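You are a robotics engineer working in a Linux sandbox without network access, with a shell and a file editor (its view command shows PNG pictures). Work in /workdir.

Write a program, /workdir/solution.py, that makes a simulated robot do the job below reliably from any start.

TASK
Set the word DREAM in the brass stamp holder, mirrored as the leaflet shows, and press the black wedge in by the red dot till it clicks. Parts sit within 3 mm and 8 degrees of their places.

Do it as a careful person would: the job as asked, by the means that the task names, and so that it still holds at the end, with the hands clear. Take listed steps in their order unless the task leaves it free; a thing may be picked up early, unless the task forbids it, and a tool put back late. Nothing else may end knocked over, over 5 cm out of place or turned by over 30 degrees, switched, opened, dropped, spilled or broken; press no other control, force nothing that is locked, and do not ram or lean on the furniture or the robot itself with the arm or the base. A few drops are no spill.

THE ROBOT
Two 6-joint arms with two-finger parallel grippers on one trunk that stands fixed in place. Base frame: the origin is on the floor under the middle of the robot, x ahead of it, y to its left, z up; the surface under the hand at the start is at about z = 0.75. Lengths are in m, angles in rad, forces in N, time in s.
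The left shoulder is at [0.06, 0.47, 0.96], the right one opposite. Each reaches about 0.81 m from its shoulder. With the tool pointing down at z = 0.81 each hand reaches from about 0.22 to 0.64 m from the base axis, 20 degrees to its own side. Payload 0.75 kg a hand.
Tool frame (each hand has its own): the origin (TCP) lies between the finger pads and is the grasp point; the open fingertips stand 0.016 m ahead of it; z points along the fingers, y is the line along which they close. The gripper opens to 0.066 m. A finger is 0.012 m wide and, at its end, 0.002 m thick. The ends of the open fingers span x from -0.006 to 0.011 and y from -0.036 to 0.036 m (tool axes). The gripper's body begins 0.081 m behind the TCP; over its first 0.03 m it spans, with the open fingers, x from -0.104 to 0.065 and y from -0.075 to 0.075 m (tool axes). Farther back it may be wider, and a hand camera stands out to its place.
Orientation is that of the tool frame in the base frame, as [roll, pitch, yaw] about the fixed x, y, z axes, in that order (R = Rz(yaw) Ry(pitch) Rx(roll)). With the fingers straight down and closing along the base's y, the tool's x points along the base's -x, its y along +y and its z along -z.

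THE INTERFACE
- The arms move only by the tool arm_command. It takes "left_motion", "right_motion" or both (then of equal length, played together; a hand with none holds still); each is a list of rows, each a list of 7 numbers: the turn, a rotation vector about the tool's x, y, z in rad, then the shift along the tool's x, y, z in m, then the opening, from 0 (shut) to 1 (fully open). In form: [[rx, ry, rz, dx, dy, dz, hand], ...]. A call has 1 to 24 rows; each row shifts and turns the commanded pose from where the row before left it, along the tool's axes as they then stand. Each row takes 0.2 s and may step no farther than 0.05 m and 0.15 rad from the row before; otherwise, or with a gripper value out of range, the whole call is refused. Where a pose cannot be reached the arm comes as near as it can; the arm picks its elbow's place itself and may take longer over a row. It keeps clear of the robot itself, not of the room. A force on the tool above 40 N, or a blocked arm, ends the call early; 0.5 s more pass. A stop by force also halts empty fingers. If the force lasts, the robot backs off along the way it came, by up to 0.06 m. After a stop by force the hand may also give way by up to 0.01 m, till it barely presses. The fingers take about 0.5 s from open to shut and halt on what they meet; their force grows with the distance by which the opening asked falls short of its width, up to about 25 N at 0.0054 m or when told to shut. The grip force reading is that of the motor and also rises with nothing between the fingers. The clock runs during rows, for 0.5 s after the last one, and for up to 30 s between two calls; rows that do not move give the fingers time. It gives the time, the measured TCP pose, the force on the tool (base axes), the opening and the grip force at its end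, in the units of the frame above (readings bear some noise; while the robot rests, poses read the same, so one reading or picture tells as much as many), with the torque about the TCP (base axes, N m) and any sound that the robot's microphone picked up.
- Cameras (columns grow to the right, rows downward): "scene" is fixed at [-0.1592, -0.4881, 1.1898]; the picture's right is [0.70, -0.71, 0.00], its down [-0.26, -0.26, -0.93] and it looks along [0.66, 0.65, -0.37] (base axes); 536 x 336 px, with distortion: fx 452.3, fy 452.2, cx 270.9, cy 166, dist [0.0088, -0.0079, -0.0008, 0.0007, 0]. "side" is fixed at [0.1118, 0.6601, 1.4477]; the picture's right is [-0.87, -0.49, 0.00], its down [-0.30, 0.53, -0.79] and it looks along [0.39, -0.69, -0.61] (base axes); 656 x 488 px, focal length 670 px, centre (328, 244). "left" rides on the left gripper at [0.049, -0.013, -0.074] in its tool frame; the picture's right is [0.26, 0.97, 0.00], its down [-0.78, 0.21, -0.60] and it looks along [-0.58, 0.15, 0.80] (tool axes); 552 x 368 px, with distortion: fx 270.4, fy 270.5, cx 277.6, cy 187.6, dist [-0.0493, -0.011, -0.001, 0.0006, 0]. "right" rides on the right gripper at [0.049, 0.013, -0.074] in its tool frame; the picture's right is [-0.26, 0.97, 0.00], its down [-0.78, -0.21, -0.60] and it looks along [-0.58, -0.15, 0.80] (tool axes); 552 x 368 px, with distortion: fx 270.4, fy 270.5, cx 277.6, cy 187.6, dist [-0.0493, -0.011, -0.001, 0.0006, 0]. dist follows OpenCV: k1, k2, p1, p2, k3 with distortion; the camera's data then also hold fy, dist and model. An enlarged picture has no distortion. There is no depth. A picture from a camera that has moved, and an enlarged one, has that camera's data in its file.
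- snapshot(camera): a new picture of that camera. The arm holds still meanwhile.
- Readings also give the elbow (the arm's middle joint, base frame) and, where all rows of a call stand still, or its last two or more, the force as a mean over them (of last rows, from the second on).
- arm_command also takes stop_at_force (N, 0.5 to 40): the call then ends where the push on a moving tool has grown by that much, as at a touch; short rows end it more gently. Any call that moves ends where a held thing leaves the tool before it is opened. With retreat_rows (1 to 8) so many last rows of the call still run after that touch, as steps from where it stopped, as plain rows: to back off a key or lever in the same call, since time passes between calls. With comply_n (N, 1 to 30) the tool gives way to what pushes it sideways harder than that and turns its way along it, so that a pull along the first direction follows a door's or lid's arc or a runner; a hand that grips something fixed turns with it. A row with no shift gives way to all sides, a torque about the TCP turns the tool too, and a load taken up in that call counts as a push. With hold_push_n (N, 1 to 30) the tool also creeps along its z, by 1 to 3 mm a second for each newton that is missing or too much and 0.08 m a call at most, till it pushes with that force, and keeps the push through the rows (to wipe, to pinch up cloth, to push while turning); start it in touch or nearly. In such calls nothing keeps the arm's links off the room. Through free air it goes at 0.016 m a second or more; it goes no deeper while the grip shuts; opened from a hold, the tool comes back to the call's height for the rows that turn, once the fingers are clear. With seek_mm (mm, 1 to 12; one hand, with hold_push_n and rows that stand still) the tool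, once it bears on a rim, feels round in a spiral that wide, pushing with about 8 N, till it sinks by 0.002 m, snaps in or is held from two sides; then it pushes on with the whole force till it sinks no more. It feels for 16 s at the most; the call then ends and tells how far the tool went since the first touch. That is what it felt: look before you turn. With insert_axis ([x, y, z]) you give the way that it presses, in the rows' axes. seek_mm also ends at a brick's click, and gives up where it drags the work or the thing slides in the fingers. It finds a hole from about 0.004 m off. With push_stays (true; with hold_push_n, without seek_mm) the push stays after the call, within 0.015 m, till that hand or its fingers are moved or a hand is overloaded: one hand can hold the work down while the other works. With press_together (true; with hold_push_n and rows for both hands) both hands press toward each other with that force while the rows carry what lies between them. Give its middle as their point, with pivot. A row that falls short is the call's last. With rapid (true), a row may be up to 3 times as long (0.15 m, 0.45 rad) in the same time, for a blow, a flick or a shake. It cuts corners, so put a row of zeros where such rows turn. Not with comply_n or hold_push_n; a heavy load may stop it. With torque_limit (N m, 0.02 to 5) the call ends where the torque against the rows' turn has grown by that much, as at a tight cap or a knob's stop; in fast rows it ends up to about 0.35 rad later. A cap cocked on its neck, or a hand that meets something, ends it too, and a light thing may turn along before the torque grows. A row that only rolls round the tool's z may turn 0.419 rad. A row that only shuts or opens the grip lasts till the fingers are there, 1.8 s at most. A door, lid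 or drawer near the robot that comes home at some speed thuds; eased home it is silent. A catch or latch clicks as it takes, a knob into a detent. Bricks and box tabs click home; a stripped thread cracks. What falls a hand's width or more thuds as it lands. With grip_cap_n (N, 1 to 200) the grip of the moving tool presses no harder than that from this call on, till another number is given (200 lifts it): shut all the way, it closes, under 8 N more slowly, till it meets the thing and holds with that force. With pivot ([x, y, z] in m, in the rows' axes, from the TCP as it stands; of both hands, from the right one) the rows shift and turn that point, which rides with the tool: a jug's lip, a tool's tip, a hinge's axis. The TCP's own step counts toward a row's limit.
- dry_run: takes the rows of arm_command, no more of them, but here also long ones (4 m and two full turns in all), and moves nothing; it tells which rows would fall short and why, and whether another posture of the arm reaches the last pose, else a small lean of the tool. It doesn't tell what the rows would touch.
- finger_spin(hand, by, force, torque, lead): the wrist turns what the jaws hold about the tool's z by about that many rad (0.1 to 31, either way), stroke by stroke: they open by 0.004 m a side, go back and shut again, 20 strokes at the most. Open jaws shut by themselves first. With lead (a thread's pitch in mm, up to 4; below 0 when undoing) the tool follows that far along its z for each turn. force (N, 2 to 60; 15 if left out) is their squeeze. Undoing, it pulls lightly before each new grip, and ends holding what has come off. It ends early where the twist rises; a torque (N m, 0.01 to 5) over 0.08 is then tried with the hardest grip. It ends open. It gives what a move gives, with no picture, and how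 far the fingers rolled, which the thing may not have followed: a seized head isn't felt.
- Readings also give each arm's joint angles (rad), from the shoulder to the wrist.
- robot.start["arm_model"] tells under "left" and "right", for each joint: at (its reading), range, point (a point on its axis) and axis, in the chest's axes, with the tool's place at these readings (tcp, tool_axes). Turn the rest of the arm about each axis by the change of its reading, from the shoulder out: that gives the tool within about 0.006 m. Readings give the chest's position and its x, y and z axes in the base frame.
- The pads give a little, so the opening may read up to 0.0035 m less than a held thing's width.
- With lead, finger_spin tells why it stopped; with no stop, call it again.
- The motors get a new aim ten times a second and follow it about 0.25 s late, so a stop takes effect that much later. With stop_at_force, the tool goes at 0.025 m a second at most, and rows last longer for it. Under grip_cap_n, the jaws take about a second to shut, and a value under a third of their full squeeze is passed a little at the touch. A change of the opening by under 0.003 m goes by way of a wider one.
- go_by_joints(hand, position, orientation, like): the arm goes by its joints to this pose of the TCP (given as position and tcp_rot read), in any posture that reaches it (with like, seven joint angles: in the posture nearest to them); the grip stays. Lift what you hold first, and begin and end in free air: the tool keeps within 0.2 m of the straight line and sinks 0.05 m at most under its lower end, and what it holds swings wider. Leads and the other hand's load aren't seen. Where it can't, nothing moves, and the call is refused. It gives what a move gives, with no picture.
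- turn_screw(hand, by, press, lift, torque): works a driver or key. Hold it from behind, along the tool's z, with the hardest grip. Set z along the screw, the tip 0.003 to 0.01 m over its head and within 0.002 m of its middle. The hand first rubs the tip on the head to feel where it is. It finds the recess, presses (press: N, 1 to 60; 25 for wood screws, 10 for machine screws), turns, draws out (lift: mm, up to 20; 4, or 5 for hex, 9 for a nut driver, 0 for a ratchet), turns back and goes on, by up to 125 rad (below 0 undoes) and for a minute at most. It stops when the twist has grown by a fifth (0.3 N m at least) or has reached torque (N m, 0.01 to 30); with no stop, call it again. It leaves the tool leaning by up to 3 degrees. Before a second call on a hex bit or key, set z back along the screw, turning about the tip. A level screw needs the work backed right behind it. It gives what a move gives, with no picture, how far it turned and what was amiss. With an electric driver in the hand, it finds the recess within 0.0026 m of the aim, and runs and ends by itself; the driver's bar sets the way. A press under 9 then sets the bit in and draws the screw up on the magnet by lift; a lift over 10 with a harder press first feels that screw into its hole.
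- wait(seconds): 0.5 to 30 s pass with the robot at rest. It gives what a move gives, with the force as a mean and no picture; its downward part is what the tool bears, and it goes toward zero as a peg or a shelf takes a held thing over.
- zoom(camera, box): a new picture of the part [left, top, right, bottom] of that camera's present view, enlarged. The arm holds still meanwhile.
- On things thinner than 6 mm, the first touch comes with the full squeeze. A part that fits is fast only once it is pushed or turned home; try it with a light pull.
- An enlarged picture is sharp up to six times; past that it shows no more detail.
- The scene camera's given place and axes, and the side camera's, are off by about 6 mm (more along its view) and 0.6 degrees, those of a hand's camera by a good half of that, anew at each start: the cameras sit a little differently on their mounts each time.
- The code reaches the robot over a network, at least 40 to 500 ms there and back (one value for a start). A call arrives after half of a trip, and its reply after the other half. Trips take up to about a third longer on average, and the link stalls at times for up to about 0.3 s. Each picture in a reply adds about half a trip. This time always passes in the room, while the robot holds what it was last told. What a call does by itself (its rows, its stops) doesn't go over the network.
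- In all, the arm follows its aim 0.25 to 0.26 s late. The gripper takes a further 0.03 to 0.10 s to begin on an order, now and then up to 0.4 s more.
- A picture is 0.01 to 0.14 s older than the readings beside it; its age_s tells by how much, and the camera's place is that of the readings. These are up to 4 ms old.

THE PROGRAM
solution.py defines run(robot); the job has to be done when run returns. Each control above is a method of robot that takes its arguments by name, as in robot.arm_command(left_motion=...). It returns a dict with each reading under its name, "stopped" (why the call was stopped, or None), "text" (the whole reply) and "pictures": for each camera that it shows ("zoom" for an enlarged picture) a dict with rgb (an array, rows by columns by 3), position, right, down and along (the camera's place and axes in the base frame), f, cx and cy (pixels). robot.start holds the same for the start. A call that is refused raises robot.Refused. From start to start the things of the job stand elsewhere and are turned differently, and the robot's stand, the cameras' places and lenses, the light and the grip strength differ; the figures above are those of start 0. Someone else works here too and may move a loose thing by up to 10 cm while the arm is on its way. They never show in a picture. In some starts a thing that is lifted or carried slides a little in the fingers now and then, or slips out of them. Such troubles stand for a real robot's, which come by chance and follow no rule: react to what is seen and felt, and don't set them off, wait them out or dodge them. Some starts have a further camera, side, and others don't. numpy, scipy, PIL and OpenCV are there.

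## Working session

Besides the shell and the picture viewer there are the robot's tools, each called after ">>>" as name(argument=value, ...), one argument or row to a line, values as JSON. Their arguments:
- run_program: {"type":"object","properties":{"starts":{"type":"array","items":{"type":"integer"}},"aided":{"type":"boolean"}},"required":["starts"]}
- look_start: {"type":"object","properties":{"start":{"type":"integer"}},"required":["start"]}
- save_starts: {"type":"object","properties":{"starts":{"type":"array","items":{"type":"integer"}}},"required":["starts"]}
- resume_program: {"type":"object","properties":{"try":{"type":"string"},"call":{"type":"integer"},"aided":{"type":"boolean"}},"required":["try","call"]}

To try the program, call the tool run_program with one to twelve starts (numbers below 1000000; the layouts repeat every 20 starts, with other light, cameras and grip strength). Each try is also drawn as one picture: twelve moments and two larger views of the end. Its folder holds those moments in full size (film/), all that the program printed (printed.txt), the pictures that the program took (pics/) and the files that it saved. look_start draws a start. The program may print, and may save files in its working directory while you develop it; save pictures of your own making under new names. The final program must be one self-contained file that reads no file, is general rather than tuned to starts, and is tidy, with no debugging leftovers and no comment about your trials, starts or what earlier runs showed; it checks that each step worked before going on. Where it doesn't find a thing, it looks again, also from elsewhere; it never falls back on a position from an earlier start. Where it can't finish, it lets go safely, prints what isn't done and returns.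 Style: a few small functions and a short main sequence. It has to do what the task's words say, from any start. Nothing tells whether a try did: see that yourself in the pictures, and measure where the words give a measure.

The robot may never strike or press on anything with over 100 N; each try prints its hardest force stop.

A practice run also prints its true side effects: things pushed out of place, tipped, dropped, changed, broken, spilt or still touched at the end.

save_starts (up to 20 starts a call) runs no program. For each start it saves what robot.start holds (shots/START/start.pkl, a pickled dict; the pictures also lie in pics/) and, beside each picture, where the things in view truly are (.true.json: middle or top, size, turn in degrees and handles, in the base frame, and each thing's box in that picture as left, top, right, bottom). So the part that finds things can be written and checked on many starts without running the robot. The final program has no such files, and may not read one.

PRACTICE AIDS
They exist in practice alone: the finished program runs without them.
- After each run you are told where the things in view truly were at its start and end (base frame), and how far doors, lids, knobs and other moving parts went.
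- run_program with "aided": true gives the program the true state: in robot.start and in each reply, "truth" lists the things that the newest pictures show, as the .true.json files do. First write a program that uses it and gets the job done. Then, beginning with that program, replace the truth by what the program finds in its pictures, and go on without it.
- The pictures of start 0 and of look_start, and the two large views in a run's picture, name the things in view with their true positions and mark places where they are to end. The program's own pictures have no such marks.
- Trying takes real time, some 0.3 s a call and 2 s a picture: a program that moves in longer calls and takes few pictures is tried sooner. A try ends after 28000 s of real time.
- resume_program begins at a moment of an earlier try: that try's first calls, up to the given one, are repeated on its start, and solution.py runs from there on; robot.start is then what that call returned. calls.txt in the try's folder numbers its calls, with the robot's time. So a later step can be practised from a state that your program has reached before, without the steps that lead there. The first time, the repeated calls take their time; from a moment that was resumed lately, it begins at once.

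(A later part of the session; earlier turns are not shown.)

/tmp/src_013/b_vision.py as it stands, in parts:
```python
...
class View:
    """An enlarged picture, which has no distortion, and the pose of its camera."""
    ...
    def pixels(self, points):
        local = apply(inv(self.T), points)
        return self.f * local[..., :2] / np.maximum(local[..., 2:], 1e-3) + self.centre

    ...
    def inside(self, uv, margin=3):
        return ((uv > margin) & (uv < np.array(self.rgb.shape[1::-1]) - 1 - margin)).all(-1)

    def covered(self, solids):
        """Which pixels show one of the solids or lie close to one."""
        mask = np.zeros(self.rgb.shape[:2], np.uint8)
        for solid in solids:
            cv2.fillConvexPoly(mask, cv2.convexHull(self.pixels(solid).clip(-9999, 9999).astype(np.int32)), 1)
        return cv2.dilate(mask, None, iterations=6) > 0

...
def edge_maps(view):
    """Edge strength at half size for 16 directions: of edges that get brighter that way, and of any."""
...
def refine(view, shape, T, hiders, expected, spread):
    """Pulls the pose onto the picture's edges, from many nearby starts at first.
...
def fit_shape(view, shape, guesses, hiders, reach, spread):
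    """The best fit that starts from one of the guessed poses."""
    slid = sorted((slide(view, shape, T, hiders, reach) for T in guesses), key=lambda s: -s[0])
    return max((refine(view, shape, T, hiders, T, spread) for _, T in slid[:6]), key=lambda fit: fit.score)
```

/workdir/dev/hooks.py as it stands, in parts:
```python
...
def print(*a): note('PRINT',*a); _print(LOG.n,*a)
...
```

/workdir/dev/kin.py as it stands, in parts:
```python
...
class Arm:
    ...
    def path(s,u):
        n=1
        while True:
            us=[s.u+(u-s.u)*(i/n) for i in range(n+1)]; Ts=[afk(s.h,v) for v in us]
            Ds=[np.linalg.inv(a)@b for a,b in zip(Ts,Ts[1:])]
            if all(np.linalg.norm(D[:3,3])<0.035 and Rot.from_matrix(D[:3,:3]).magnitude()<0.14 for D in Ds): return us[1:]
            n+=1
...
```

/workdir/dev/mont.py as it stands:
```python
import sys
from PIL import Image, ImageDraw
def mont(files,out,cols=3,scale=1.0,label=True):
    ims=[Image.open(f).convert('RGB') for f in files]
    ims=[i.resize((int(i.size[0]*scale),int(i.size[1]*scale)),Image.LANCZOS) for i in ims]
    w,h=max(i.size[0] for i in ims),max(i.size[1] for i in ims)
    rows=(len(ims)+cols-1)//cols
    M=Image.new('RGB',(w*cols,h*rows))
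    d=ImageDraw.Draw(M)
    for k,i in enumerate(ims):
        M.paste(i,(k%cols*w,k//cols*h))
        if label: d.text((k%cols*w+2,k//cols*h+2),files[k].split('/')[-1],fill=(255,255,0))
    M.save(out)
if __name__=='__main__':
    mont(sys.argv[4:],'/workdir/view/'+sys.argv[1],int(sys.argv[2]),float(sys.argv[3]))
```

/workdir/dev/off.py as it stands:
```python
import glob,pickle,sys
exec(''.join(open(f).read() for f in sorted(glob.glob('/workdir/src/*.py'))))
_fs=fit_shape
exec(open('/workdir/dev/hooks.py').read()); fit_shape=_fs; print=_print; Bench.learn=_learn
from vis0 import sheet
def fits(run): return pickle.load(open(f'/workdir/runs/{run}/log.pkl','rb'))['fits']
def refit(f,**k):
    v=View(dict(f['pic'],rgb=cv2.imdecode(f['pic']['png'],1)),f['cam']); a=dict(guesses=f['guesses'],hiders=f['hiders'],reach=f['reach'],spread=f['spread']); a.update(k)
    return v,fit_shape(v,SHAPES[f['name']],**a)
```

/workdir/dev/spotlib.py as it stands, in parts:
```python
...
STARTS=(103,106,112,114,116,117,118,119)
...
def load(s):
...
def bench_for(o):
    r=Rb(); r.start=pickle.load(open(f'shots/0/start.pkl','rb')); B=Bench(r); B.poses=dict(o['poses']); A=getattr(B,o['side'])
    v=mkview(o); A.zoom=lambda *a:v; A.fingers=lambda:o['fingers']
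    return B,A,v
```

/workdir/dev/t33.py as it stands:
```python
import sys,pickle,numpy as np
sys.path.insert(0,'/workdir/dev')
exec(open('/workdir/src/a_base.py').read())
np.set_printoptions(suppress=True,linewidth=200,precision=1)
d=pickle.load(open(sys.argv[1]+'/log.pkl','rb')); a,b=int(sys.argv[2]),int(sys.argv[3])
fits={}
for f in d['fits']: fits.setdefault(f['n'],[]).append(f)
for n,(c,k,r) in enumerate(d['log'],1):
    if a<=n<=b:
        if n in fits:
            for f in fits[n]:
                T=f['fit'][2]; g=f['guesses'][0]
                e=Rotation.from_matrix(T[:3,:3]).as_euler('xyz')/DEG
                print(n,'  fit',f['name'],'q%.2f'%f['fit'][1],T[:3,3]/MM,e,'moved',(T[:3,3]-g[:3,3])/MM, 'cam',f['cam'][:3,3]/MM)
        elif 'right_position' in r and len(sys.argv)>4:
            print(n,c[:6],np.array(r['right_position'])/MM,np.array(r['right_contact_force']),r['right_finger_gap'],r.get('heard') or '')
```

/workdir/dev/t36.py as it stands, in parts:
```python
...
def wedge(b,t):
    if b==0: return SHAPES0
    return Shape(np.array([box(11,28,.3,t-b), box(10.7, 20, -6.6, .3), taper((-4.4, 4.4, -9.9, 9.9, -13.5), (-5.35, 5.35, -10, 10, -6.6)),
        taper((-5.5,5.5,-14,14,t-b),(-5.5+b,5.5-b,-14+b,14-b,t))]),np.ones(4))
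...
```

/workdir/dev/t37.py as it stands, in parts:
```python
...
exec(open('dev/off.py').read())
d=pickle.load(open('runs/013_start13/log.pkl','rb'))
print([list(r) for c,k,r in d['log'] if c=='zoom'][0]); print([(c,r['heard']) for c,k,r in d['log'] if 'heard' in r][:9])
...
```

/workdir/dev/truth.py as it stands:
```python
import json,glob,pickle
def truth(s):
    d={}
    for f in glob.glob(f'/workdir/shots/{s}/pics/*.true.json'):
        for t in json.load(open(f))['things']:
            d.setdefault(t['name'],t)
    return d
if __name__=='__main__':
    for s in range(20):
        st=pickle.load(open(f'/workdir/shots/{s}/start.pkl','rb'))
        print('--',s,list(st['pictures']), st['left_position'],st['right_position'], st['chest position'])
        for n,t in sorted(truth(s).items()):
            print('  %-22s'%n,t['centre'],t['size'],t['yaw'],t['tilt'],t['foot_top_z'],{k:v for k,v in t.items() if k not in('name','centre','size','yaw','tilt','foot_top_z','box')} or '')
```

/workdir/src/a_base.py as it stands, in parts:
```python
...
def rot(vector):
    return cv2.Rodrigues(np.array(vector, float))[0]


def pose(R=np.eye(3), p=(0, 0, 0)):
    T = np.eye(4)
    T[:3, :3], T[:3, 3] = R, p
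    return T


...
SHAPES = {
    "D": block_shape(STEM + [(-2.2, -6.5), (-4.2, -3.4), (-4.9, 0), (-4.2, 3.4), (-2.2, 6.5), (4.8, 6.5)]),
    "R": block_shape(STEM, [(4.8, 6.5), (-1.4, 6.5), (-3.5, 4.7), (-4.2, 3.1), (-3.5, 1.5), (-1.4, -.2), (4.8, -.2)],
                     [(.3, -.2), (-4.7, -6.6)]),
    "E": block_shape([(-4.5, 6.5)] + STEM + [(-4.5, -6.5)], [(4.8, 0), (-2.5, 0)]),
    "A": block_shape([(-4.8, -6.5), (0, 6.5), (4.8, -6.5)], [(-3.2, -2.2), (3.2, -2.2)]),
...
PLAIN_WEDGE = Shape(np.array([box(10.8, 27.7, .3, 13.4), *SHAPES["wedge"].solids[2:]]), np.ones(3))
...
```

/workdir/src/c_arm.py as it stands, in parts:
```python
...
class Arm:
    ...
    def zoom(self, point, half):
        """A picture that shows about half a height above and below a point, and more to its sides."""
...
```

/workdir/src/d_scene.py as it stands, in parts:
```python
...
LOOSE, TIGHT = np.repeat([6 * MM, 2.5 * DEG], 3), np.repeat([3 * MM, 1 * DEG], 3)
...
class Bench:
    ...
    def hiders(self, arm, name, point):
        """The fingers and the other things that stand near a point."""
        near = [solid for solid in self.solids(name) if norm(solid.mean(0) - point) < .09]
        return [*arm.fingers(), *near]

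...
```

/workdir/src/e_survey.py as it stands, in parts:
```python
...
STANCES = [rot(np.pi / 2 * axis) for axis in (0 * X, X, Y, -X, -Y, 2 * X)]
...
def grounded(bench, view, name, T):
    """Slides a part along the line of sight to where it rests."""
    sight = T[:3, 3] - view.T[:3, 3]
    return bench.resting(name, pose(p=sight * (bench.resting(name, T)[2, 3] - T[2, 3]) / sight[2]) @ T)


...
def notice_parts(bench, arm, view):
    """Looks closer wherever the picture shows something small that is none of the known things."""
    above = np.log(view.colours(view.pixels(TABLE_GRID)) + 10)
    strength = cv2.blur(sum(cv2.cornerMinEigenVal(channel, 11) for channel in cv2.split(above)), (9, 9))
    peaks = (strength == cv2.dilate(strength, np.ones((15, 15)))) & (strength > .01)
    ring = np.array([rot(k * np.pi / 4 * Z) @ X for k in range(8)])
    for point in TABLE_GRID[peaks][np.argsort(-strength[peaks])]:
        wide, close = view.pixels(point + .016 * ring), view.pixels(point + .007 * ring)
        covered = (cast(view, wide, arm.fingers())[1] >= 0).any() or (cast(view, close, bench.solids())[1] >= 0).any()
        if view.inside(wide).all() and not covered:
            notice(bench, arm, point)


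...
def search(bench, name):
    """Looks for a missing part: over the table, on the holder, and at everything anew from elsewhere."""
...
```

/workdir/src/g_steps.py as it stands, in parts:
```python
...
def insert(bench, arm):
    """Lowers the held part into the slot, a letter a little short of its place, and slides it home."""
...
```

>>> run_program(
  starts=[10,3,6,16,17,5],
)

```text
start 10: the program ran to its end; ended at 154 s after 62 calls; force stops 0; side effects: none; picture: runs/014_start10/film.png
truly, at the start (base frame, m): pink letter block middle [0.327, -0.047, 0.765], turned -24.0 degrees; yellow letter block middle [0.408, -0.13, 0.773], turned -151.0 degrees; green letter block middle [0.484, -0.146, 0.773], turned 5.0 degrees; blue letter block middle [0.456, 0.036, 0.773], turned -164.0 degrees; purple letter block middle [0.532, 0.14, 0.773], turned -9.0 degrees; locking wedge middle [0.468, -0.097, 0.771], turned -159.0 degrees; orange letter block middle [0.46, 0.115, 0.773], turned -90.0 degrees; brass stamp holder middle [0.505, -0.01, 0.77], turned -90.0 degrees; red letter block middle [0.545, -0.195, 0.773], turned -90.0 degrees; lettering board middle [0.505, -0.01, 0.757], turned -90.0 degrees; teal letter block middle [0.545, 0.175, 0.773], turned 90.0 degrees
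truly, at the end (base frame, m): pink letter block middle [0.505, -0.043, 0.785], turned -90.0 degrees; yellow letter block middle [0.408, -0.13, 0.773], turned -151.0 degrees; green letter block middle [0.484, -0.146, 0.773], turned 5.0 degrees; blue letter block middle [0.456, 0.036, 0.773], turned -164.0 degrees; purple letter block middle [0.532, 0.14, 0.773], turned -9.0 degrees; locking wedge middle [0.468, -0.097, 0.771], turned -159.0 degrees; brass stamp holder middle [0.505, -0.01, 0.77], turned -90.0 degrees; lettering board middle [0.505, -0.01, 0.757], turned -90.0 degrees; red letter block middle [0.545, -0.195, 0.773], turned -90.0 degrees; orange letter block middle [0.46, 0.115, 0.773], turned -90.0 degrees; teal letter block middle [0.545, 0.175, 0.773], turned 90.0 degrees; stamp leaflet middle [0.758, -0.102, 0.883], turned -101.0 degrees
61 Trying again: D slipped out of the fingers
62 Not done: D, R, E, A, M, wedge (stopped in row 1 (right hand): the held thing left the tool; the commanded pose is now the measured one)
62 calls 62 cpu 31

start 3: the program ran to its end; ended at 1860 s after 702 calls; force stops 0; side effects: none; picture: runs/014_start3/film.png
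truly, at the start (base frame, m): pink letter block middle [0.367, -0.182, 0.765], turned 64.0 degrees; yellow letter block middle [0.378, 0.061, 0.76], turned -100.0 degrees; green letter block middle [0.502, -0.26, 0.765], turned -96.0 degrees; blue letter block middle [0.636, 0.113, 0.765], turned 120.0 degrees; purple letter block middle [0.41, -0.124, 0.773], turned -124.0 degrees; locking wedge middle [0.322, -0.058, 0.763], turned -142.0 degrees; orange letter block middle [0.46, 0.115, 0.773], turned -90.0 degrees; brass stamp holder middle [0.505, -0.01, 0.77], turned -90.0 degrees; red letter block middle [0.545, -0.195, 0.773], turned -90.0 degrees; lettering board middle [0.505, -0.01, 0.757], turned -90.0 degrees; teal letter block middle [0.545, 0.175, 0.773], turned 90.0 degrees
truly, at the end (base frame, m): pink letter block middle [0.505, -0.041, 0.785], turned -90.0 degrees; yellow letter block middle [0.378, 0.061, 0.76], turned -100.0 degrees; green letter block middle [0.502, -0.26, 0.765], turned -96.0 degrees; blue letter block middle [0.636, 0.113, 0.765], turned 120.0 degrees; purple letter block middle [0.41, -0.124, 0.773], turned -124.0 degrees; locking wedge middle [0.322, -0.058, 0.763], turned -142.0 degrees; orange letter block middle [0.46, 0.115, 0.773], turned -90.0 degrees; teal letter block middle [0.545, 0.175, 0.773], turned 90.0 degrees; brass stamp holder middle [0.505, -0.01, 0.77], turned -90.0 degrees; red letter block middle [0.545, -0.195, 0.773], turned -90.0 degrees; lettering board middle [0.505, -0.01, 0.757], turned -90.0 degrees
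130 Trying again: D is no longer where it was
176 Trying again: D is no longer where it was
225 Trying again: D is no longer where it was
330 Trying again: D is no longer where it was
376 Trying again: D is no longer where it was
422 Trying again: D is no longer where it was
525 Trying again: D is no longer where it was
572 Trying again: D is no longer where it was
702 Not done: D, R, E, A, M, wedge (D is nowhere in sight)
702 calls 702 cpu 323

start 6: the program ran to its end; ended at 499 s after 209 calls; force stops 0; side effects: none; picture: runs/014_start6/film.png
truly, at the start (base frame, m): pink letter block middle [0.396, -0.011, 0.765], turned -137.0 degrees; yellow letter block middle [0.678, -0.212, 0.765], turned 66.0 degrees; green letter block middle [0.418, 0.074, 0.765], turned -93.0 degrees; blue letter block middle [0.43, -0.085, 0.76], turned -81.0 degrees; purple letter block middle [0.55, -0.17, 0.773], turned -167.0 degrees; locking wedge middle [0.473, -0.15, 0.771], turned -71.0 degrees; orange letter block middle [0.51, 0.065, 0.773], turned -90.0 degrees; teal letter block middle [0.595, 0.125, 0.773], turned 90.0 degrees; brass stamp holder middle [0.555, -0.06, 0.77], turned -90.0 degrees; lettering board middle [0.555, -0.06, 0.757], turned -90.0 degrees; red letter block middle [0.595, -0.245, 0.773], turned -90.0 degrees
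truly, at the end (base frame, m): pink letter block middle [0.555, -0.09, 0.785], turned -89.0 degrees; yellow letter block middle [0.678, -0.212, 0.765], turned 66.0 degrees; green letter block middle [0.418, 0.074, 0.765], turned -93.0 degrees; blue letter block middle [0.43, -0.085, 0.76], turned -81.0 degrees; purple letter block middle [0.55, -0.17, 0.773], turned -167.0 degrees; locking wedge middle [0.473, -0.15, 0.771], turned -71.0 degrees; orange letter block middle [0.51, 0.065, 0.773], turned -90.0 degrees; teal letter block middle [0.595, 0.125, 0.773], turned 90.0 degrees; red letter block middle [0.595, -0.245, 0.773], turned -90.0 degrees; brass stamp holder middle [0.555, -0.06, 0.77], turned -90.0 degrees; lettering board middle [0.555, -0.06, 0.757], turned -90.0 degrees
209 Not done: D, R, E, A, M, wedge (D is nowhere in sight)
209 calls 209 cpu 128

start 16: the program ran to its end; ended at 796 s after 312 calls; force stops 0; side effects: none; picture: runs/014_start16/film.png
truly, at the start (base frame, m): pink letter block middle [0.532, -0.26, 0.758], turned 4.0 degrees; yellow letter block middle [0.512, 0.21, 0.773], turned 59.0 degrees; green letter block middle [0.366, -0.229, 0.765], turned 34.0 degrees; blue letter block middle [0.55, -0.044, 0.773], turned -110.0 degrees; purple letter block middle [0.321, -0.07, 0.765], turned 39.0 degrees; locking wedge middle [0.375, 0.005, 0.763], turned -105.0 degrees; orange letter block middle [0.46, 0.115, 0.773], turned -90.0 degrees; brass stamp holder middle [0.505, -0.01, 0.77], turned -90.0 degrees; lettering board middle [0.505, -0.01, 0.757], turned -90.0 degrees; teal letter block middle [0.545, 0.175, 0.773], turned 90.0 degrees; red letter block middle [0.545, -0.195, 0.773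], turned -90.0 degrees; stamp leaflet middle [0.777, 0.019, 0.883], turned -100.0 degrees
truly, at the end (base frame, m): pink letter block middle [0.504, -0.049, 0.785], turned 90.0 degrees; yellow letter block middle [0.505, -0.033, 0.785], turned -90.0 degrees; green letter block middle [0.505, -0.017, 0.785], turned -90.0 degrees; blue letter block middle [0.268, -0.18, 0.765], turned 0.0 degrees; purple letter block middle [0.321, -0.07, 0.765], turned 39.0 degrees; locking wedge middle [0.375, 0.005, 0.763], turned -105.0 degrees; brass stamp holder middle [0.505, -0.011, 0.77], turned -90.0 degrees; lettering board middle [0.505, -0.01, 0.757], turned -90.0 degrees; orange letter block middle [0.46, 0.115, 0.773], turned -90.0 degrees; red letter block middle [0.545, -0.195, 0.773], turned -90.0 degrees; teal letter block middle [0.545, 0.175, 0.773], turned 90.0 degrees; stamp leaflet middle [0.777, 0.019, 0.883], turned -100.0 degrees
110 Trying again: R is no longer where it was
196 Trying again: no way to take A
198 Trying again: no way to take A
200 Trying again: no way to take A
234 Trying again: no way to take A
236 Trying again: no way to take A
238 Trying again: no way to take A
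272 Trying again: no way to take A
274 Trying again: no way to take A
276 Trying again: no way to take A
310 Trying again: no way to take A
312 Not done: A, M, wedge (A would not go into its place)
312 calls 312 cpu 232

start 17: the program ran to its end; ended at 884 s after 438 calls; force stops 0; side effects: none; picture: runs/014_start17/film.png
truly, at the start (base frame, m): pink letter block middle [0.412, -0.209, 0.773], turned 127.0 degrees; yellow letter block middle [0.326, -0.095, 0.765], turned -102.0 degrees; green letter block middle [0.368, -0.045, 0.765], turned -99.0 degrees; blue letter block middle [0.517, 0.199, 0.765], turned -145.0 degrees; purple letter block middle [0.441, -0.158, 0.773], turned -164.0 degrees; locking wedge middle [0.388, -0.169, 0.756], turned 70.0 degrees; orange letter block middle [0.46, 0.015, 0.773], turned -90.0 degrees; teal letter block middle [0.545, 0.075, 0.773], turned 90.0 degrees; brass stamp holder middle [0.505, -0.11, 0.77], turned -90.0 degrees; lettering board middle [0.505, -0.11, 0.757], turned -90.0 degrees; red letter block middle [0.545, -0.295, 0.773], turned -90.0 degrees
truly, at the end (base frame, m): pink letter block middle [0.503, -0.151, 0.785], turned -89.0 degrees; yellow letter block middle [0.503, -0.135, 0.785], turned -89.0 degrees; green letter block middle [0.503, -0.119, 0.785], turned -89.0 degrees; blue letter block middle [0.503, -0.103, 0.785], turned -89.0 degrees; purple letter block middle [0.503, -0.086, 0.785], turned -89.0 degrees; locking wedge middle [0.319, -0.148, 0.763], turned 17.0 degrees; orange letter block middle [0.458, 0.014, 0.773], turned -90.0 degrees; brass stamp holder middle [0.503, -0.112, 0.77], turned -90.0 degrees; lettering board middle [0.503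, -0.111, 0.757], turned -90.0 degrees; red letter block middle [0.545, -0.296, 0.773], turned -90.0 degrees; teal letter block middle [0.543, 0.074, 0.773], turned 90.0 degrees; slotted stand middle [0.505, 0.63, 0.76], turned -90.0 degrees
277 Trying again: the wedge does not click
293 Trying again: wedge lies otherwise than it did
318 Trying again: wedge lies otherwise than it did
371 Trying again: wedge lies otherwise than it did
376 Trying again: wedge lies otherwise than it did
382 Trying again: wedge lies otherwise than it did
436 Trying again: wedge lies otherwise than it did
438 Not done: wedge (wedge would not go into its place)
438 calls 438 cpu 180

start 5: the program ran to its end; ended at 487 s after 270 calls; force stops 0; side effects: none; picture: runs/014_start5/film.png
truly, at the start (base frame, m): pink letter block middle [0.417, -0.292, 0.765], turned -37.0 degrees; yellow letter block middle [0.467, -0.106, 0.773], turned 66.0 degrees; green letter block middle [0.412, 0.024, 0.773], turned -104.0 degrees; blue letter block middle [0.576, -0.022, 0.773], turned -61.0 degrees; purple letter block middle [0.432, -0.017, 0.773], turned -174.0 degrees; locking wedge middle [0.356, -0.064, 0.763], turned 94.0 degrees; orange letter block middle [0.46, 0.115, 0.773], turned -90.0 degrees; brass stamp holder middle [0.505, -0.01, 0.77], turned -90.0 degrees; lettering board middle [0.505, -0.01, 0.757], turned -90.0 degrees; teal letter block middle [0.545, 0.175, 0.773], turned 90.0 degrees; red letter block middle [0.545, -0.195, 0.773], turned -90.0 degrees
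truly, at the end (base frame, m): pink letter block middle [0.505, -0.049, 0.785], turned -90.0 degrees; yellow letter block middle [0.505, -0.033, 0.785], turned -90.0 degrees; green letter block middle [0.504, -0.017, 0.785], turned -90.0 degrees; blue letter block middle [0.504, -0.001, 0.785], turned -90.0 degrees; purple letter block middle [0.505, 0.015, 0.785], turned -90.0 degrees; locking wedge middle [0.504, 0.031, 0.784], turned 90.0 degrees; red letter block middle [0.545, -0.195, 0.773], turned -90.0 degrees; orange letter block middle [0.46, 0.115, 0.773], turned -90.0 degrees; teal letter block middle [0.545, 0.175, 0.773], turned 90.0 degrees
87 Trying again: R is not between the fingers
265 SOUND ['heard: snap']
270 calls 270 cpu 69
```

```bash
cd /workdir && t(){ grep -v " fit \| learn " runs/$1/trace.txt; }; t 014_start10; t 014_start3 | head -16;  t 014_start6 | head -14; python3 dev/t33.py runs/014_start10 55 62 1
```

```text
46 move D right c0.1 at [ 0.325 -0.044] h157 l20 -> seat
53 held D [-0.8  1.  -0.7 13.  23.4 -2.9]
57 load D [-0.2 -0.2  0.9  0.1 -0.3  0.1] q0.78
61 PRINT Trying again: D slipped out of the fingers
62 PRINT Not done: D, R, E, A, M, wedge (stopped in row 1 (right hand): the held thing left the tool; the commanded pose is now the measured one)
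52 move D right c0.1 at [ 0.364 -0.183] h-117 l20 -> seat
61 held D [ 0.5 -1.1 -0.9 12.9 21.1 -4.8]
65 load D [ 0.1 -0.3  0.4 -0.1 -0.3 -0.4] q0.80
67 load D [-0.  -0.2  0.3  0.1 -0.1 -0.3] q0.76
73 load D [ 0.  -0.2  0.1  0.1 -0.  -0.2] q0.77
78 above D [-4.  -2.   2.6]
79 in D [-4.7  0.3 -5.8]
80 in D [-6.6  0.3 -8.6]
81 down D [ -1.4   0.3 -11.8]
82 down D [ -1.4   0.4 -11.8]
83 down D [ -1.2   0.4 -11.9]
87 sits D [-2.5  2.1  1.4 -0.2 -0.3 -0.1] q0.37
124 move D right c0.3 at [ 0.508 -0.042] h90 l25 -> seat
130 PRINT Trying again: D is no longer where it was
170 move D right c0.3 at [ 0.509 -0.042] h91 l25 -> seat
176 PRINT Trying again: D is no longer where it was
47 move D right c0.3 at [ 0.388 -0.007] h42 l25 -> seat
55 held D [-1.2 -0.7  0.  -6.8  6.7 -2. ]
62 load D [-0.5 -0.3  0.4 -0.3  2.1 -0.3] q0.81
66 load D [ 0.  -0.3  0.1 -0.2 -0.  -0.3] q0.82
68 load D [ 0.  -0.4 -0.  -0.6 -0.  -0.2] q0.83
73 above D [-5.2  0.9  0.5]
74 in D [-5.9  1.5 -0.7]
75 in D [ -6.   -1.1 -11.7]
76 down D [ -2.6  -1.4 -11.9]
77 down D [ -2.8  -0.5 -12.1]
78 down D [ -2.6  -0.7 -12. ]
82 sits D [-4.1  1.2 -3.6 -0.  -0.3 -0.3] q0.36
209 PRINT Not done: D, R, E, A, M, wedge (D is nowhere in sight)
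55 arm_co [344.4 -61.7 846.5] [-0.1 -0.4 -1.7] 0.0189 
56 arm_co [505.7 -52.3 853.2] [-3.8 -2.2 -0.5] 0.0189 
57   fit D q0.78 [506.9 -42.6 837.1] [ -0.4  -0.7 -89.9] moved [-0.2  0.2  0.9] cam [526.1 -27.8 944.1]
57   fit holder q0.67 [505.7  -8.8 779.7] [ -2.   -0.2 -89.9] moved [ 0.4  0.2 -2.3] cam [526.1 -27.8 944.1]
58 arm_co [504.6 -51.3 834.3] [-6.4 -3.7  0. ] 0.0189 
59 arm_co [508.  -48.9 835.1] [-0.3 -0.9  1.5] 0.0189 
60 arm_co [505.4 -53.2 834.4] [-6.2 -3.9  0.7] 0.0189 
61 arm_co [507.3 -50.1 835.5] [-4.1 -2.8  0.1] 0.0 
62 arm_co [507.3 -50.1 835.4] [-1.1 -0.9 -0.3] 0.0 
```

```bash
cd /workdir && t(){ grep -v " fit \| learn " runs/$1/trace.txt; }; t 014_start16 | grep "move\|PRINT\|sits" | head -12; grep "learn . A" runs/014_start16/trace.txt; t 014_start17 | grep "wedge\|push" | head -34;  grep "learn . wedge" runs/014_start17/trace.txt;  t 014_start5 | grep "wedge\|push\|sits\|PRINT"
```

```text
49 move A right c3.4 at [ 0.546 -0.047] h69 l20 -> [ 0.27 -0.18]
70 move D right c1.1 at [ 0.527 -0.262] h-86 l-45 -> seat
104 sits D [-0.3 -1.5 -2.3 -0.5 -0.2  0.3] q0.63
104 move R left c0.9 at [0.509 0.207] h59 l40 -> seat
110 PRINT Trying again: R is no longer where it was
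122 move R left c0.5 at [0.449 0.165] h70 l40 -> seat
161 sits R [-3.6  0.2  0.8  0.4  0.2  0.3] q0.72
161 move E right c0.2 at [ 0.363 -0.234] h-146 l30 -> seat
196 sits E [ 0.9 -0.3 -0.4 -0.3  0.4  0.1] q0.82
196 PRINT Trying again: no way to take A
198 PRINT Trying again: no way to take A
200 PRINT Trying again: no way to take A
38 learn r A [546.1 -46.9 770.7] 2+1 -111
51 learn r A [550.8 -47.5 773.9] 2+1 -111
121 learn r A [ 668.5 -161.3  763.8] 2-1 -91
246 move wedge right c1.5 at [ 0.393 -0.165] h-171 l-40 -> seat
255 held wedge [-0.2 -0.7  0.7  7.5 14.1 -5.7]
259 load wedge [ 0.9  0.6  1.2  0.   0.  -0.3] q0.72
261 load wedge [-0.   0.6 -0.1 -0.1 -0.1 -0.2] q0.73
263 load wedge [-0.8 -0.  -1.4 -0.   1.1 -0.1] q0.75
268 above wedge [0.8 0.2 1.3]
269 in wedge [ 0.7 -0.4 -5.2]
270 in wedge [  0.4   1.2 -10.9]
271 push 3 [512.5 -76.9 799.6] False
272 push 6 [512.3 -76.4 799.8] False
273 push 9 [511.3 -76.3 800.1] False
274 push 12 [510.9 -76.6 800.2] False
275 push 15 [510.8 -77.7 800.2] False
276 push 18 [510.7 -78.5 799.4] False
277 push 21 [510.5 -78.8 799.3] False
277 PRINT Trying again: the wedge does not click
282 load wedge [-0.8  0.1  1.9  0.   6.9 -0.3] q0.73
290 move wedge right c0.1 at [ 0.331 -0.239] h-79 l20 -> seat
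293 PRINT Trying again: wedge lies otherwise than it did
295 move wedge right c3.3 at [ 0.33 -0.24] h-169 l40 -> [ 0.33 -0.14]
302 held wedge [ 0.1 -1.3  1.1 -6.  11.  -0.9]
306 load wedge [ 0.  0.  0. -0. -0. -0.] q0.40
314 move wedge right c1.5 at [ 0.33  -0.138] h-70 l40 -> [ 0.33 -0.14]
318 PRINT Trying again: wedge lies otherwise than it did
345 move wedge right c1.5 at [ 0.325 -0.141] h110 l40 -> [ 0.33 -0.14]
355 held wedge [-0.8  0.8  0.2 -9.  -5.  -4.5]
360 load wedge [ 0.1  0.5 -0.1  2.2 -0.4  0. ] q0.72
367 move wedge right c0.1 at [ 0.33  -0.139] h-160 l20 -> seat
371 PRINT Trying again: wedge lies otherwise than it did
373 move wedge right c3.2 at [ 0.329 -0.144] h-70 l40 -> [ 0.33 -0.14]
376 PRINT Trying again: wedge lies otherwise than it did
378 move wedge right c0.1 at [ 0.327 -0.145] h-161 l20 -> seat
382 PRINT Trying again: wedge lies otherwise than it did
409 move wedge right c3.2 at [ 0.328 -0.144] h110 l40 -> [ 0.33 -0.14]
36 learn r wedge [ 396.8 -167.1  744.1] 0+1 171
41 learn r wedge [ 395.7 -160.9  754. ] 0+1 97
199 learn r wedge [ 393.7 -165.4  753.4] 0+1 -47
249 learn r wedge [ 401.5 -164.7  756.6] 0+1 7
292 learn r wedge [ 329.6 -239.7  771.8] 2-1 -79
297 learn r wedge [ 331.4 -237.9  767.1] 2-1 -79
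317 learn r wedge [ 327.  -140.1  760.3] 1-1 -160
348 learn r wedge [ 328.  -136.   763.7] 1-1 -160
369 learn r wedge [ 329.3 -144.   771.7] 2-1 -160
375 learn r wedge [ 327.3 -144.8  760.3] 2+1 -161
380 learn r wedge [ 328.2 -144.8  769.9] 2-1 -160
412 learn r wedge [ 330.3 -135.   776.5] 2-1 -160
435 learn r wedge [ 327.7 -141.9  760.2] 2-1 19
82 sits D [-0.7 -0.8 -1.   0.2  0.2  1.3] q0.85
87 PRINT Trying again: R is not between the fingers
128 sits R [-2.9 -0.9  0.4  0.1  0.5 -0.5] q0.81
159 sits E [ 1.3 -0.9 -1.3 -0.3 -0.   0.4] q0.85
196 sits A [-0.1 -1.  -0.4 -0.1 -0.5  0. ] q0.90
231 sits M [-0.7 -0.2 -0.3 -0.1  0.1 -0.1] q0.81
231 move wedge left c0.1 at [ 0.348 -0.059] h-86 l25 -> seat
245 held wedge [ 0.2  0.1  0.4 -1.   3.6 -6.4]
249 load wedge [-0.3 -0.   0.2  0.  -0.5 -0.2] q0.85
254 load wedge [-0.  -0.1 -0.3 -0.1  0.  -0.1] q0.83
257 load wedge [ 0.1 -0.1  0.3 -0.1 -0.4 -0.2] q0.77
262 above wedge [ 0.8 -0.4  4.7]
263 in wedge [ 1.  -0.6 -5.9]
264 in wedge [  0.3  -0.3 -11. ]
265 PRINT SOUND ['heard: snap']
265 push 3 [497.4  40.3 803.2] True
```

```bash
cd /workdir && ls runs/014_start17/dbg | tr '\n' ' ' | cut -c 200-; python3 dev/mont.py m.png 3 .8 runs/014_start16/dbg/121.jpg runs/014_start17/dbg/{249,254,259,263,282,292,297,317}.jpg
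```

```text
 070.jpg 072.jpg 073.jpg 077.jpg 080.jpg 084.jpg 088.jpg 092.jpg 104.jpg 106.jpg 110.jpg 114.jpg 118.jpg 120.jpg 123.jpg 137.jpg 142.jpg 144.jpg 145.jpg 146.jpg 148.jpg 150.jpg 154.jpg 166.jpg 170.jpg 173.jpg 177.jpg 179.jpg 181.jpg 195.jpg 198.jpg 199.jpg 203.jpg 205.jpg 210.jpg 213.jpg 219.jpg 226.jpg 232.jpg 246.jpg 249.jpg 253.jpg 255.jpg 259.jpg 261.jpg 263.jpg 282.jpg 292.jpg 297.jpg 300.jpg 302.jpg 306.jpg 317.jpg 326.jpg 327.jpg 329.jpg 335.jpg 336.jpg 338.jpg 341.jpg 345.jpg 348.jpg 351.jpg 355.jpg 360.jpg 369.jpg 371.jpg 375.jpg 380.jpg 382.jpg 390.jpg 391.jpg 393.jpg 399.jpg 400.jpg 402.jpg 405.jpg 409.jpg 412.jpg 416.jpg 419.jpg 426.jpg 435.jpg Traceback (most recent call last):
  File "/workdir/dev/mont.py", line 15, in <module>
    mont(sys.argv[4:],'/workdir/view/'+sys.argv[1],int(sys.argv[2]),float(sys.argv[3]))
    ~~~~^^^^^^^^^^^^^^^^^^^^^^^^^^^^^^^^^^^^^^^^^^^^^^^^^^^^^^^^^^^^^^^^^^^^^^^^^^^^^^^
  File "/workdir/dev/mont.py", line 4, in mont
    ims=[Image.open(f).convert('RGB') for f in files]
         ~~~~~~~~~~^^^
    fp = builtins.open(filename, "rb")
FileNotFoundError: [Errno 2] No such file or directory: 'runs/014_start17/dbg/254.jpg'
```

View /workdir/view/m.png

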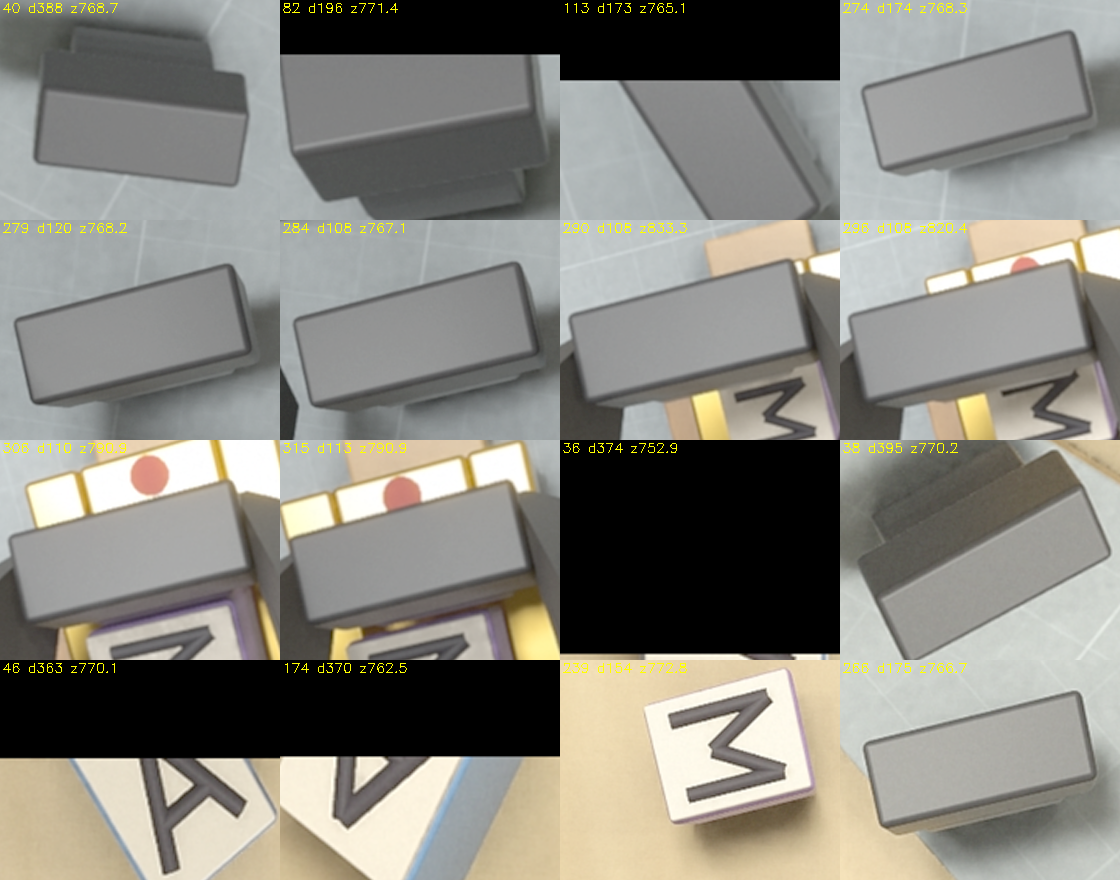

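```bash
cd /workdir && python3 dev/mont.py m.png 3 .8 runs/014_start16/dbg/121.jpg runs/014_start17/dbg/{249,255,259,263,282,292,317,375}.jpg
```

```text
(no output)
```

View /workdir/view/m.png

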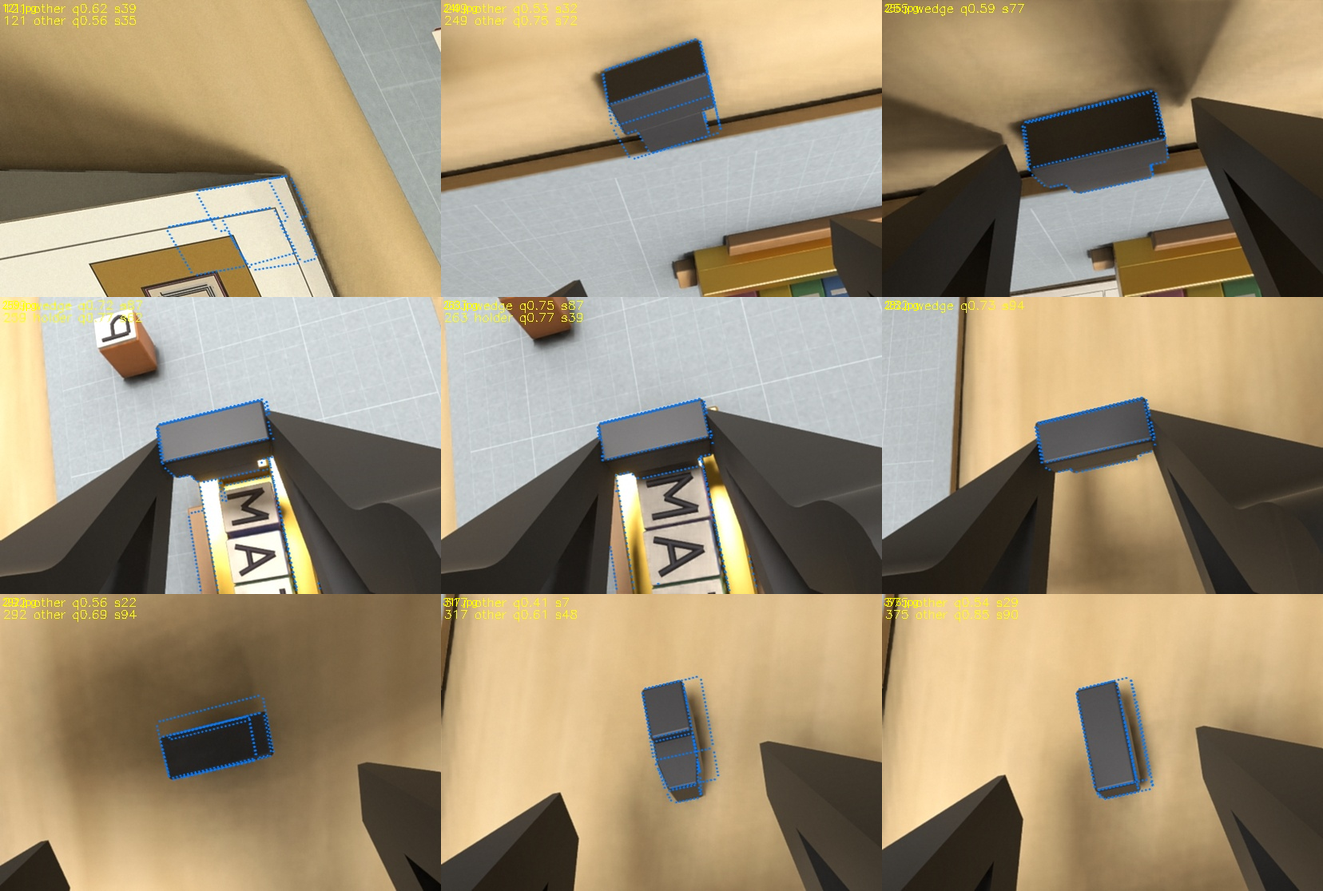

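```bash
cd /workdir && cat > solution.py <<'E'
import cv2, numpy as np
def run(robot):
    ims=[]
    for cam,box in ('scene',[150,120,450,308]),('right',[150,100,400,267]):
        ims.append(cv2.resize(robot.zoom(camera=cam,box=box)['pictures']['zoom']['rgb'],(600,376)))
    cv2.imwrite('look.png',np.hstack(ims)[...,::-1])
E
sed -n 268,273p runs/014_start17/calls.txt | cut -c1-150; python3 dev/t33.py runs/014_start17 259 278 1 | cut -c1-120
```

```text
268 454.1 s arm_command
269 455.6 s arm_command
270 456.8 s arm_command
271 458.1 s arm_command
272 459.3 s arm_command
273 460.6 s arm_command
259   fit wedge q0.72 [510.1 -60.6 833.1] [ -0.7  -0.9 -89.1] moved [ 0.6 -0.9  1.2] cam [521.2 -94.5 930.2]
259   fit holder q0.77 [ 512.8 -104.1  784.2] [ -0.3   0.2 -89. ] moved [ 1.2 -0.2  2.2] cam [521.2 -94.5 930.2]
260 arm_co [508.6 -79.1 838.5] [-3.2 -1.9  1.4] 0.0267 
261   fit wedge q0.73 [511.1 -58.2 820.3] [ -0.3  -0.2 -88.9] moved [ 0.6  0.1 -0.1] cam [521.7 -93.3 917.1]
261   fit holder q0.70 [ 512.7 -107.2  782.6] [ -0.4  -0.1 -88.6] moved [ 0.9 -3.2  0.6] cam [521.7 -93.3 917.1]
262 arm_co [509.7 -84.5 822. ] [0.9 0.8 1.1] 0.0267 
263   fit wedge q0.75 [511.6 -63.3 802.1] [ -0.   -0.4 -88.4] moved [-0.1  0.7 -1.4] cam [522.6 -97.  901.1]
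263   fit holder q0.77 [ 512.6 -104.2  782.3] [ -0.4   0.  -88.4] moved [ 0.9 -0.3  0.3] cam [522.6 -97.  901.1]
264 arm_co [507.7 -84.6 817. ] [-2.5 -1.   0.9] 0.0267 
265 arm_co [509.2 -84.6 817.3] [-1.3  0.4  0.9] 0.0267 
266 arm_co [511.1 -84.5 818.4] [2.  1.6 0.5] 0.0267 
267 arm_co [508.8 -85.1 817.7] [-1.7  0.4  1.6] 0.0267 
268 arm_co [510.1 -85.1 817.1] [-2.  -0.7  2.3] 0.0267 
269 arm_co [509.6 -84.9 810.8] [-3.6 -1.3  1.2] 0.0267 
270 arm_co [510.9 -84.4 805.1] [-2.3 -1.   1.2] 0.0267 
271 arm_co [510.3 -84.5 804.8] [-2.  -0.2  6.6] 0.0267 
272 arm_co [510.  -84.1 804.7] [-2.7 -0.9 11.8] 0.0267 
273 arm_co [508.9 -84.1 804.8] [ 0.6  2.3 15.3] 0.0267 
274 arm_co [508.4 -84.5 804.8] [ 0.6  2.5 19.4] 0.0267 
275 arm_co [508.1 -85.7 804.5] [ 1.1  4.1 22.8] 0.0267 
276 arm_co [508.  -86.5 803.5] [ 4.5  5.3 25.3] 0.027 
277 arm_co [507.7 -86.9 803.3] [ 3.5  8.2 29.7] 0.027 
278 arm_co [506.  -87.6 842.2] [ 0.2 -0.3 -1.3] 0.027 
```

>>> resume_program(
  try="014_start17",
  call=271,
)

```text
start 17: the program ran to its end; ended at 459 s after 2 calls; force stops 0; side effects: stamp wedge is still touched; picture: runs/015_start17/film.png
truly, at the start (base frame, m): pink letter block middle [0.412, -0.209, 0.773], turned 127.0 degrees; yellow letter block middle [0.326, -0.095, 0.765], turned -102.0 degrees; green letter block middle [0.368, -0.045, 0.765], turned -99.0 degrees; blue letter block middle [0.517, 0.199, 0.765], turned -145.0 degrees; purple letter block middle [0.441, -0.158, 0.773], turned -164.0 degrees; locking wedge middle [0.388, -0.169, 0.756], turned 70.0 degrees; orange letter block middle [0.46, 0.015, 0.773], turned -90.0 degrees; teal letter block middle [0.545, 0.075, 0.773], turned 90.0 degrees; brass stamp holder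 middle [0.505, -0.11, 0.77], turned -90.0 degrees; lettering board middle [0.505, -0.11, 0.757], turned -90.0 degrees; red letter block middle [0.545, -0.295, 0.773], turned -90.0 degrees
truly, at the end (base frame, m): pink letter block middle [0.504, -0.149, 0.785], turned -90.0 degrees; yellow letter block middle [0.504, -0.133, 0.785], turned -90.0 degrees; green letter block middle [0.505, -0.118, 0.785], turned -90.0 degrees; blue letter block middle [0.505, -0.102, 0.785], turned -89.0 degrees; purple letter block middle [0.505, -0.086, 0.785], turned -89.0 degrees; locking wedge middle [0.505, -0.072, 0.783], turned 91.0 degrees; brass stamp holder middle [0.505, -0.11, 0.77], turned -90.0 degrees; lettering board middle [0.505, -0.11, 0.757], turned -90.0 degrees; orange letter block middle [0.46, 0.015, 0.773], turned -90.0 degrees; teal letter block middle [0.545, 0.075, 0.773], turned 90.0 degrees; red letter block middle [0.545, -0.295, 0.773], turned -90.0 degrees; stamp leaflet middle [0.774, -0.119, 0.883], turned -98.0 degrees; slotted stand middle [0.505, 0.63, 0.76], turned -90.0 degrees
```

```bash
cd /workdir && cat > dev/t38.py <<'E'
import sys; sys.path.insert(0,'dev')
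from spotlib import *
import re
from multiprocessing import Pool
cv2.setNumThreads(1)
S=[]
for run in sorted(glob.glob('runs/01[34]*')):
    ns={int(l.split()[0]) for l in open(run+'/trace.txt') if re.search('learn . wedge',l)}
    for f in pickle.load(open(run+'/log.pkl','rb'))['fits']:
        if f['n'] in ns and len(f['guesses'])==72:
            S.append((run[-2:]+':%d'%f['n'],dict(f['pic'],rgb=cv2.imdecode(f['pic']['png'],1)),f['cam'],f['guesses'],f['hiders'],int(run.endswith('17') and f['n']<250)))
for s in STARTS:
    for k,o in enumerate(load(s)):
        if o['label']=='wedge' and o['strength']>.01:
            B,A,v=bench_for(o); T=o['true']['wedge']
            if not v.inside(v.pixels(T[:3,3]),45): continue
            turns = [rot(yaw * Z) @ R for yaw in np.arange(12) * np.pi / 12 for R in STANCES]
            S.append((f'{s}:{k}',dict(rgb=v.rgb,f=v.f,cx=v.centre[0]+.5,cy=v.centre[1]+.5),v.T,[grounded(B,v,'wedge',pose(R,o['point'])) for R in turns],B.hiders(A,None,o['point']),int(o['lying']['wedge'])))
def job(x):
    key,pic,cam,G,H,ly=x; v=View(pic,cam); edge_maps(v)[:, v.covered(H)[::2, ::2]] = 0; out=[]
    for group in (0,),(2,4),(1,3),(5,):
        f=fit_shape(v,PLAIN_WEDGE,[g for i,g in enumerate(G) if i%6 in group],H,.02,LOOSE)
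        g=refine(v,SHAPES['wedge'],f.T,H,f.T,LOOSE)
        out.append([f.score/(f.quality-.35) if f.quality else 0,f.quality,g.score/(g.quality-.35) if g.quality else 0,g.quality])
    return out
with Pool(2) as P: R=np.array(P.map(job,S))
pickle.dump(([s[0] for s in S],[s[-1] for s in S],R),open('/tmp/wedge.pkl','wb'))
L=np.array([s[-1] for s in S]); print(len(S),L.sum())
for c in 0,2:
    for th in .35,.45,.5,.55,.6,.65,.7:
        sc=R[:,:,c]*(R[:,:,c+1]-th); w=sc.argmax(1); w2=sc[:,:2].argmax(1)
        print(c,th,'all',[S[i][0]+'>%d'%w[i] for i in np.where(w!=L)[0]][:7],(w!=L).sum(),'two',[S[i][0] for i in np.where(w2!=L)[0]])
E
time python3 dev/t38.py
```

```text
122 18
0 0.35 all ['17:292>3', '17:297>3', '17:317>2', '17:348>2', '17:369>3', '17:380>3', '17:412>3'] 23 two []
0 0.45 all ['17:292>3', '17:297>3', '17:317>2', '17:348>2', '17:369>3', '17:380>3', '17:412>3'] 21 two ['119:70']
0 0.5 all ['17:292>3', '17:297>3', '17:348>2', '17:369>3', '17:380>3', '17:435>2', 't6:184>3'] 17 two ['119:70']
0 0.55 all ['17:292>3', '17:348>2', '17:369>3', '17:380>3', '17:435>2', 't6:184>3', '106:30>2'] 14 two ['119:70']
0 0.6 all ['17:348>2', '17:369>3', '17:380>3', '17:435>2', '106:30>2', '114:27>3', '119:70>1'] 7 two ['119:70']
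0 0.65 all ['17:348>2', '17:380>3', '17:435>2', '106:30>2', '119:70>1'] 5 two ['119:70']
0 0.7 all ['17:348>2', '17:380>3', '106:30>2', '119:70>1'] 4 two ['119:70']
2 0.35 all ['17:36>0', '17:348>2', 't3:36>3', 't3:672>3', '114:7>3', '117:7>0', '117:9>0'] 12 two ['17:36', '117:7', '117:9', '117:17', '117:18', '117:29', '117:30', '117:46']
2 0.45 all ['17:348>2', '117:46>0'] 2 two ['117:46']
2 0.5 all ['17:317>2', '17:348>2', '117:46>0'] 3 two ['117:46']
2 0.55 all ['17:317>2', '17:348>2'] 2 two []
2 0.6 all ['17:317>2', '17:348>2'] 2 two []
2 0.65 all ['17:317>2', '17:348>2'] 2 two []
2 0.7 all ['17:292>2', '17:317>2', '17:348>2', '17:435>2'] 4 two []
real	1m14.551s
user	2m16.234s
sys	0m0.797s
```

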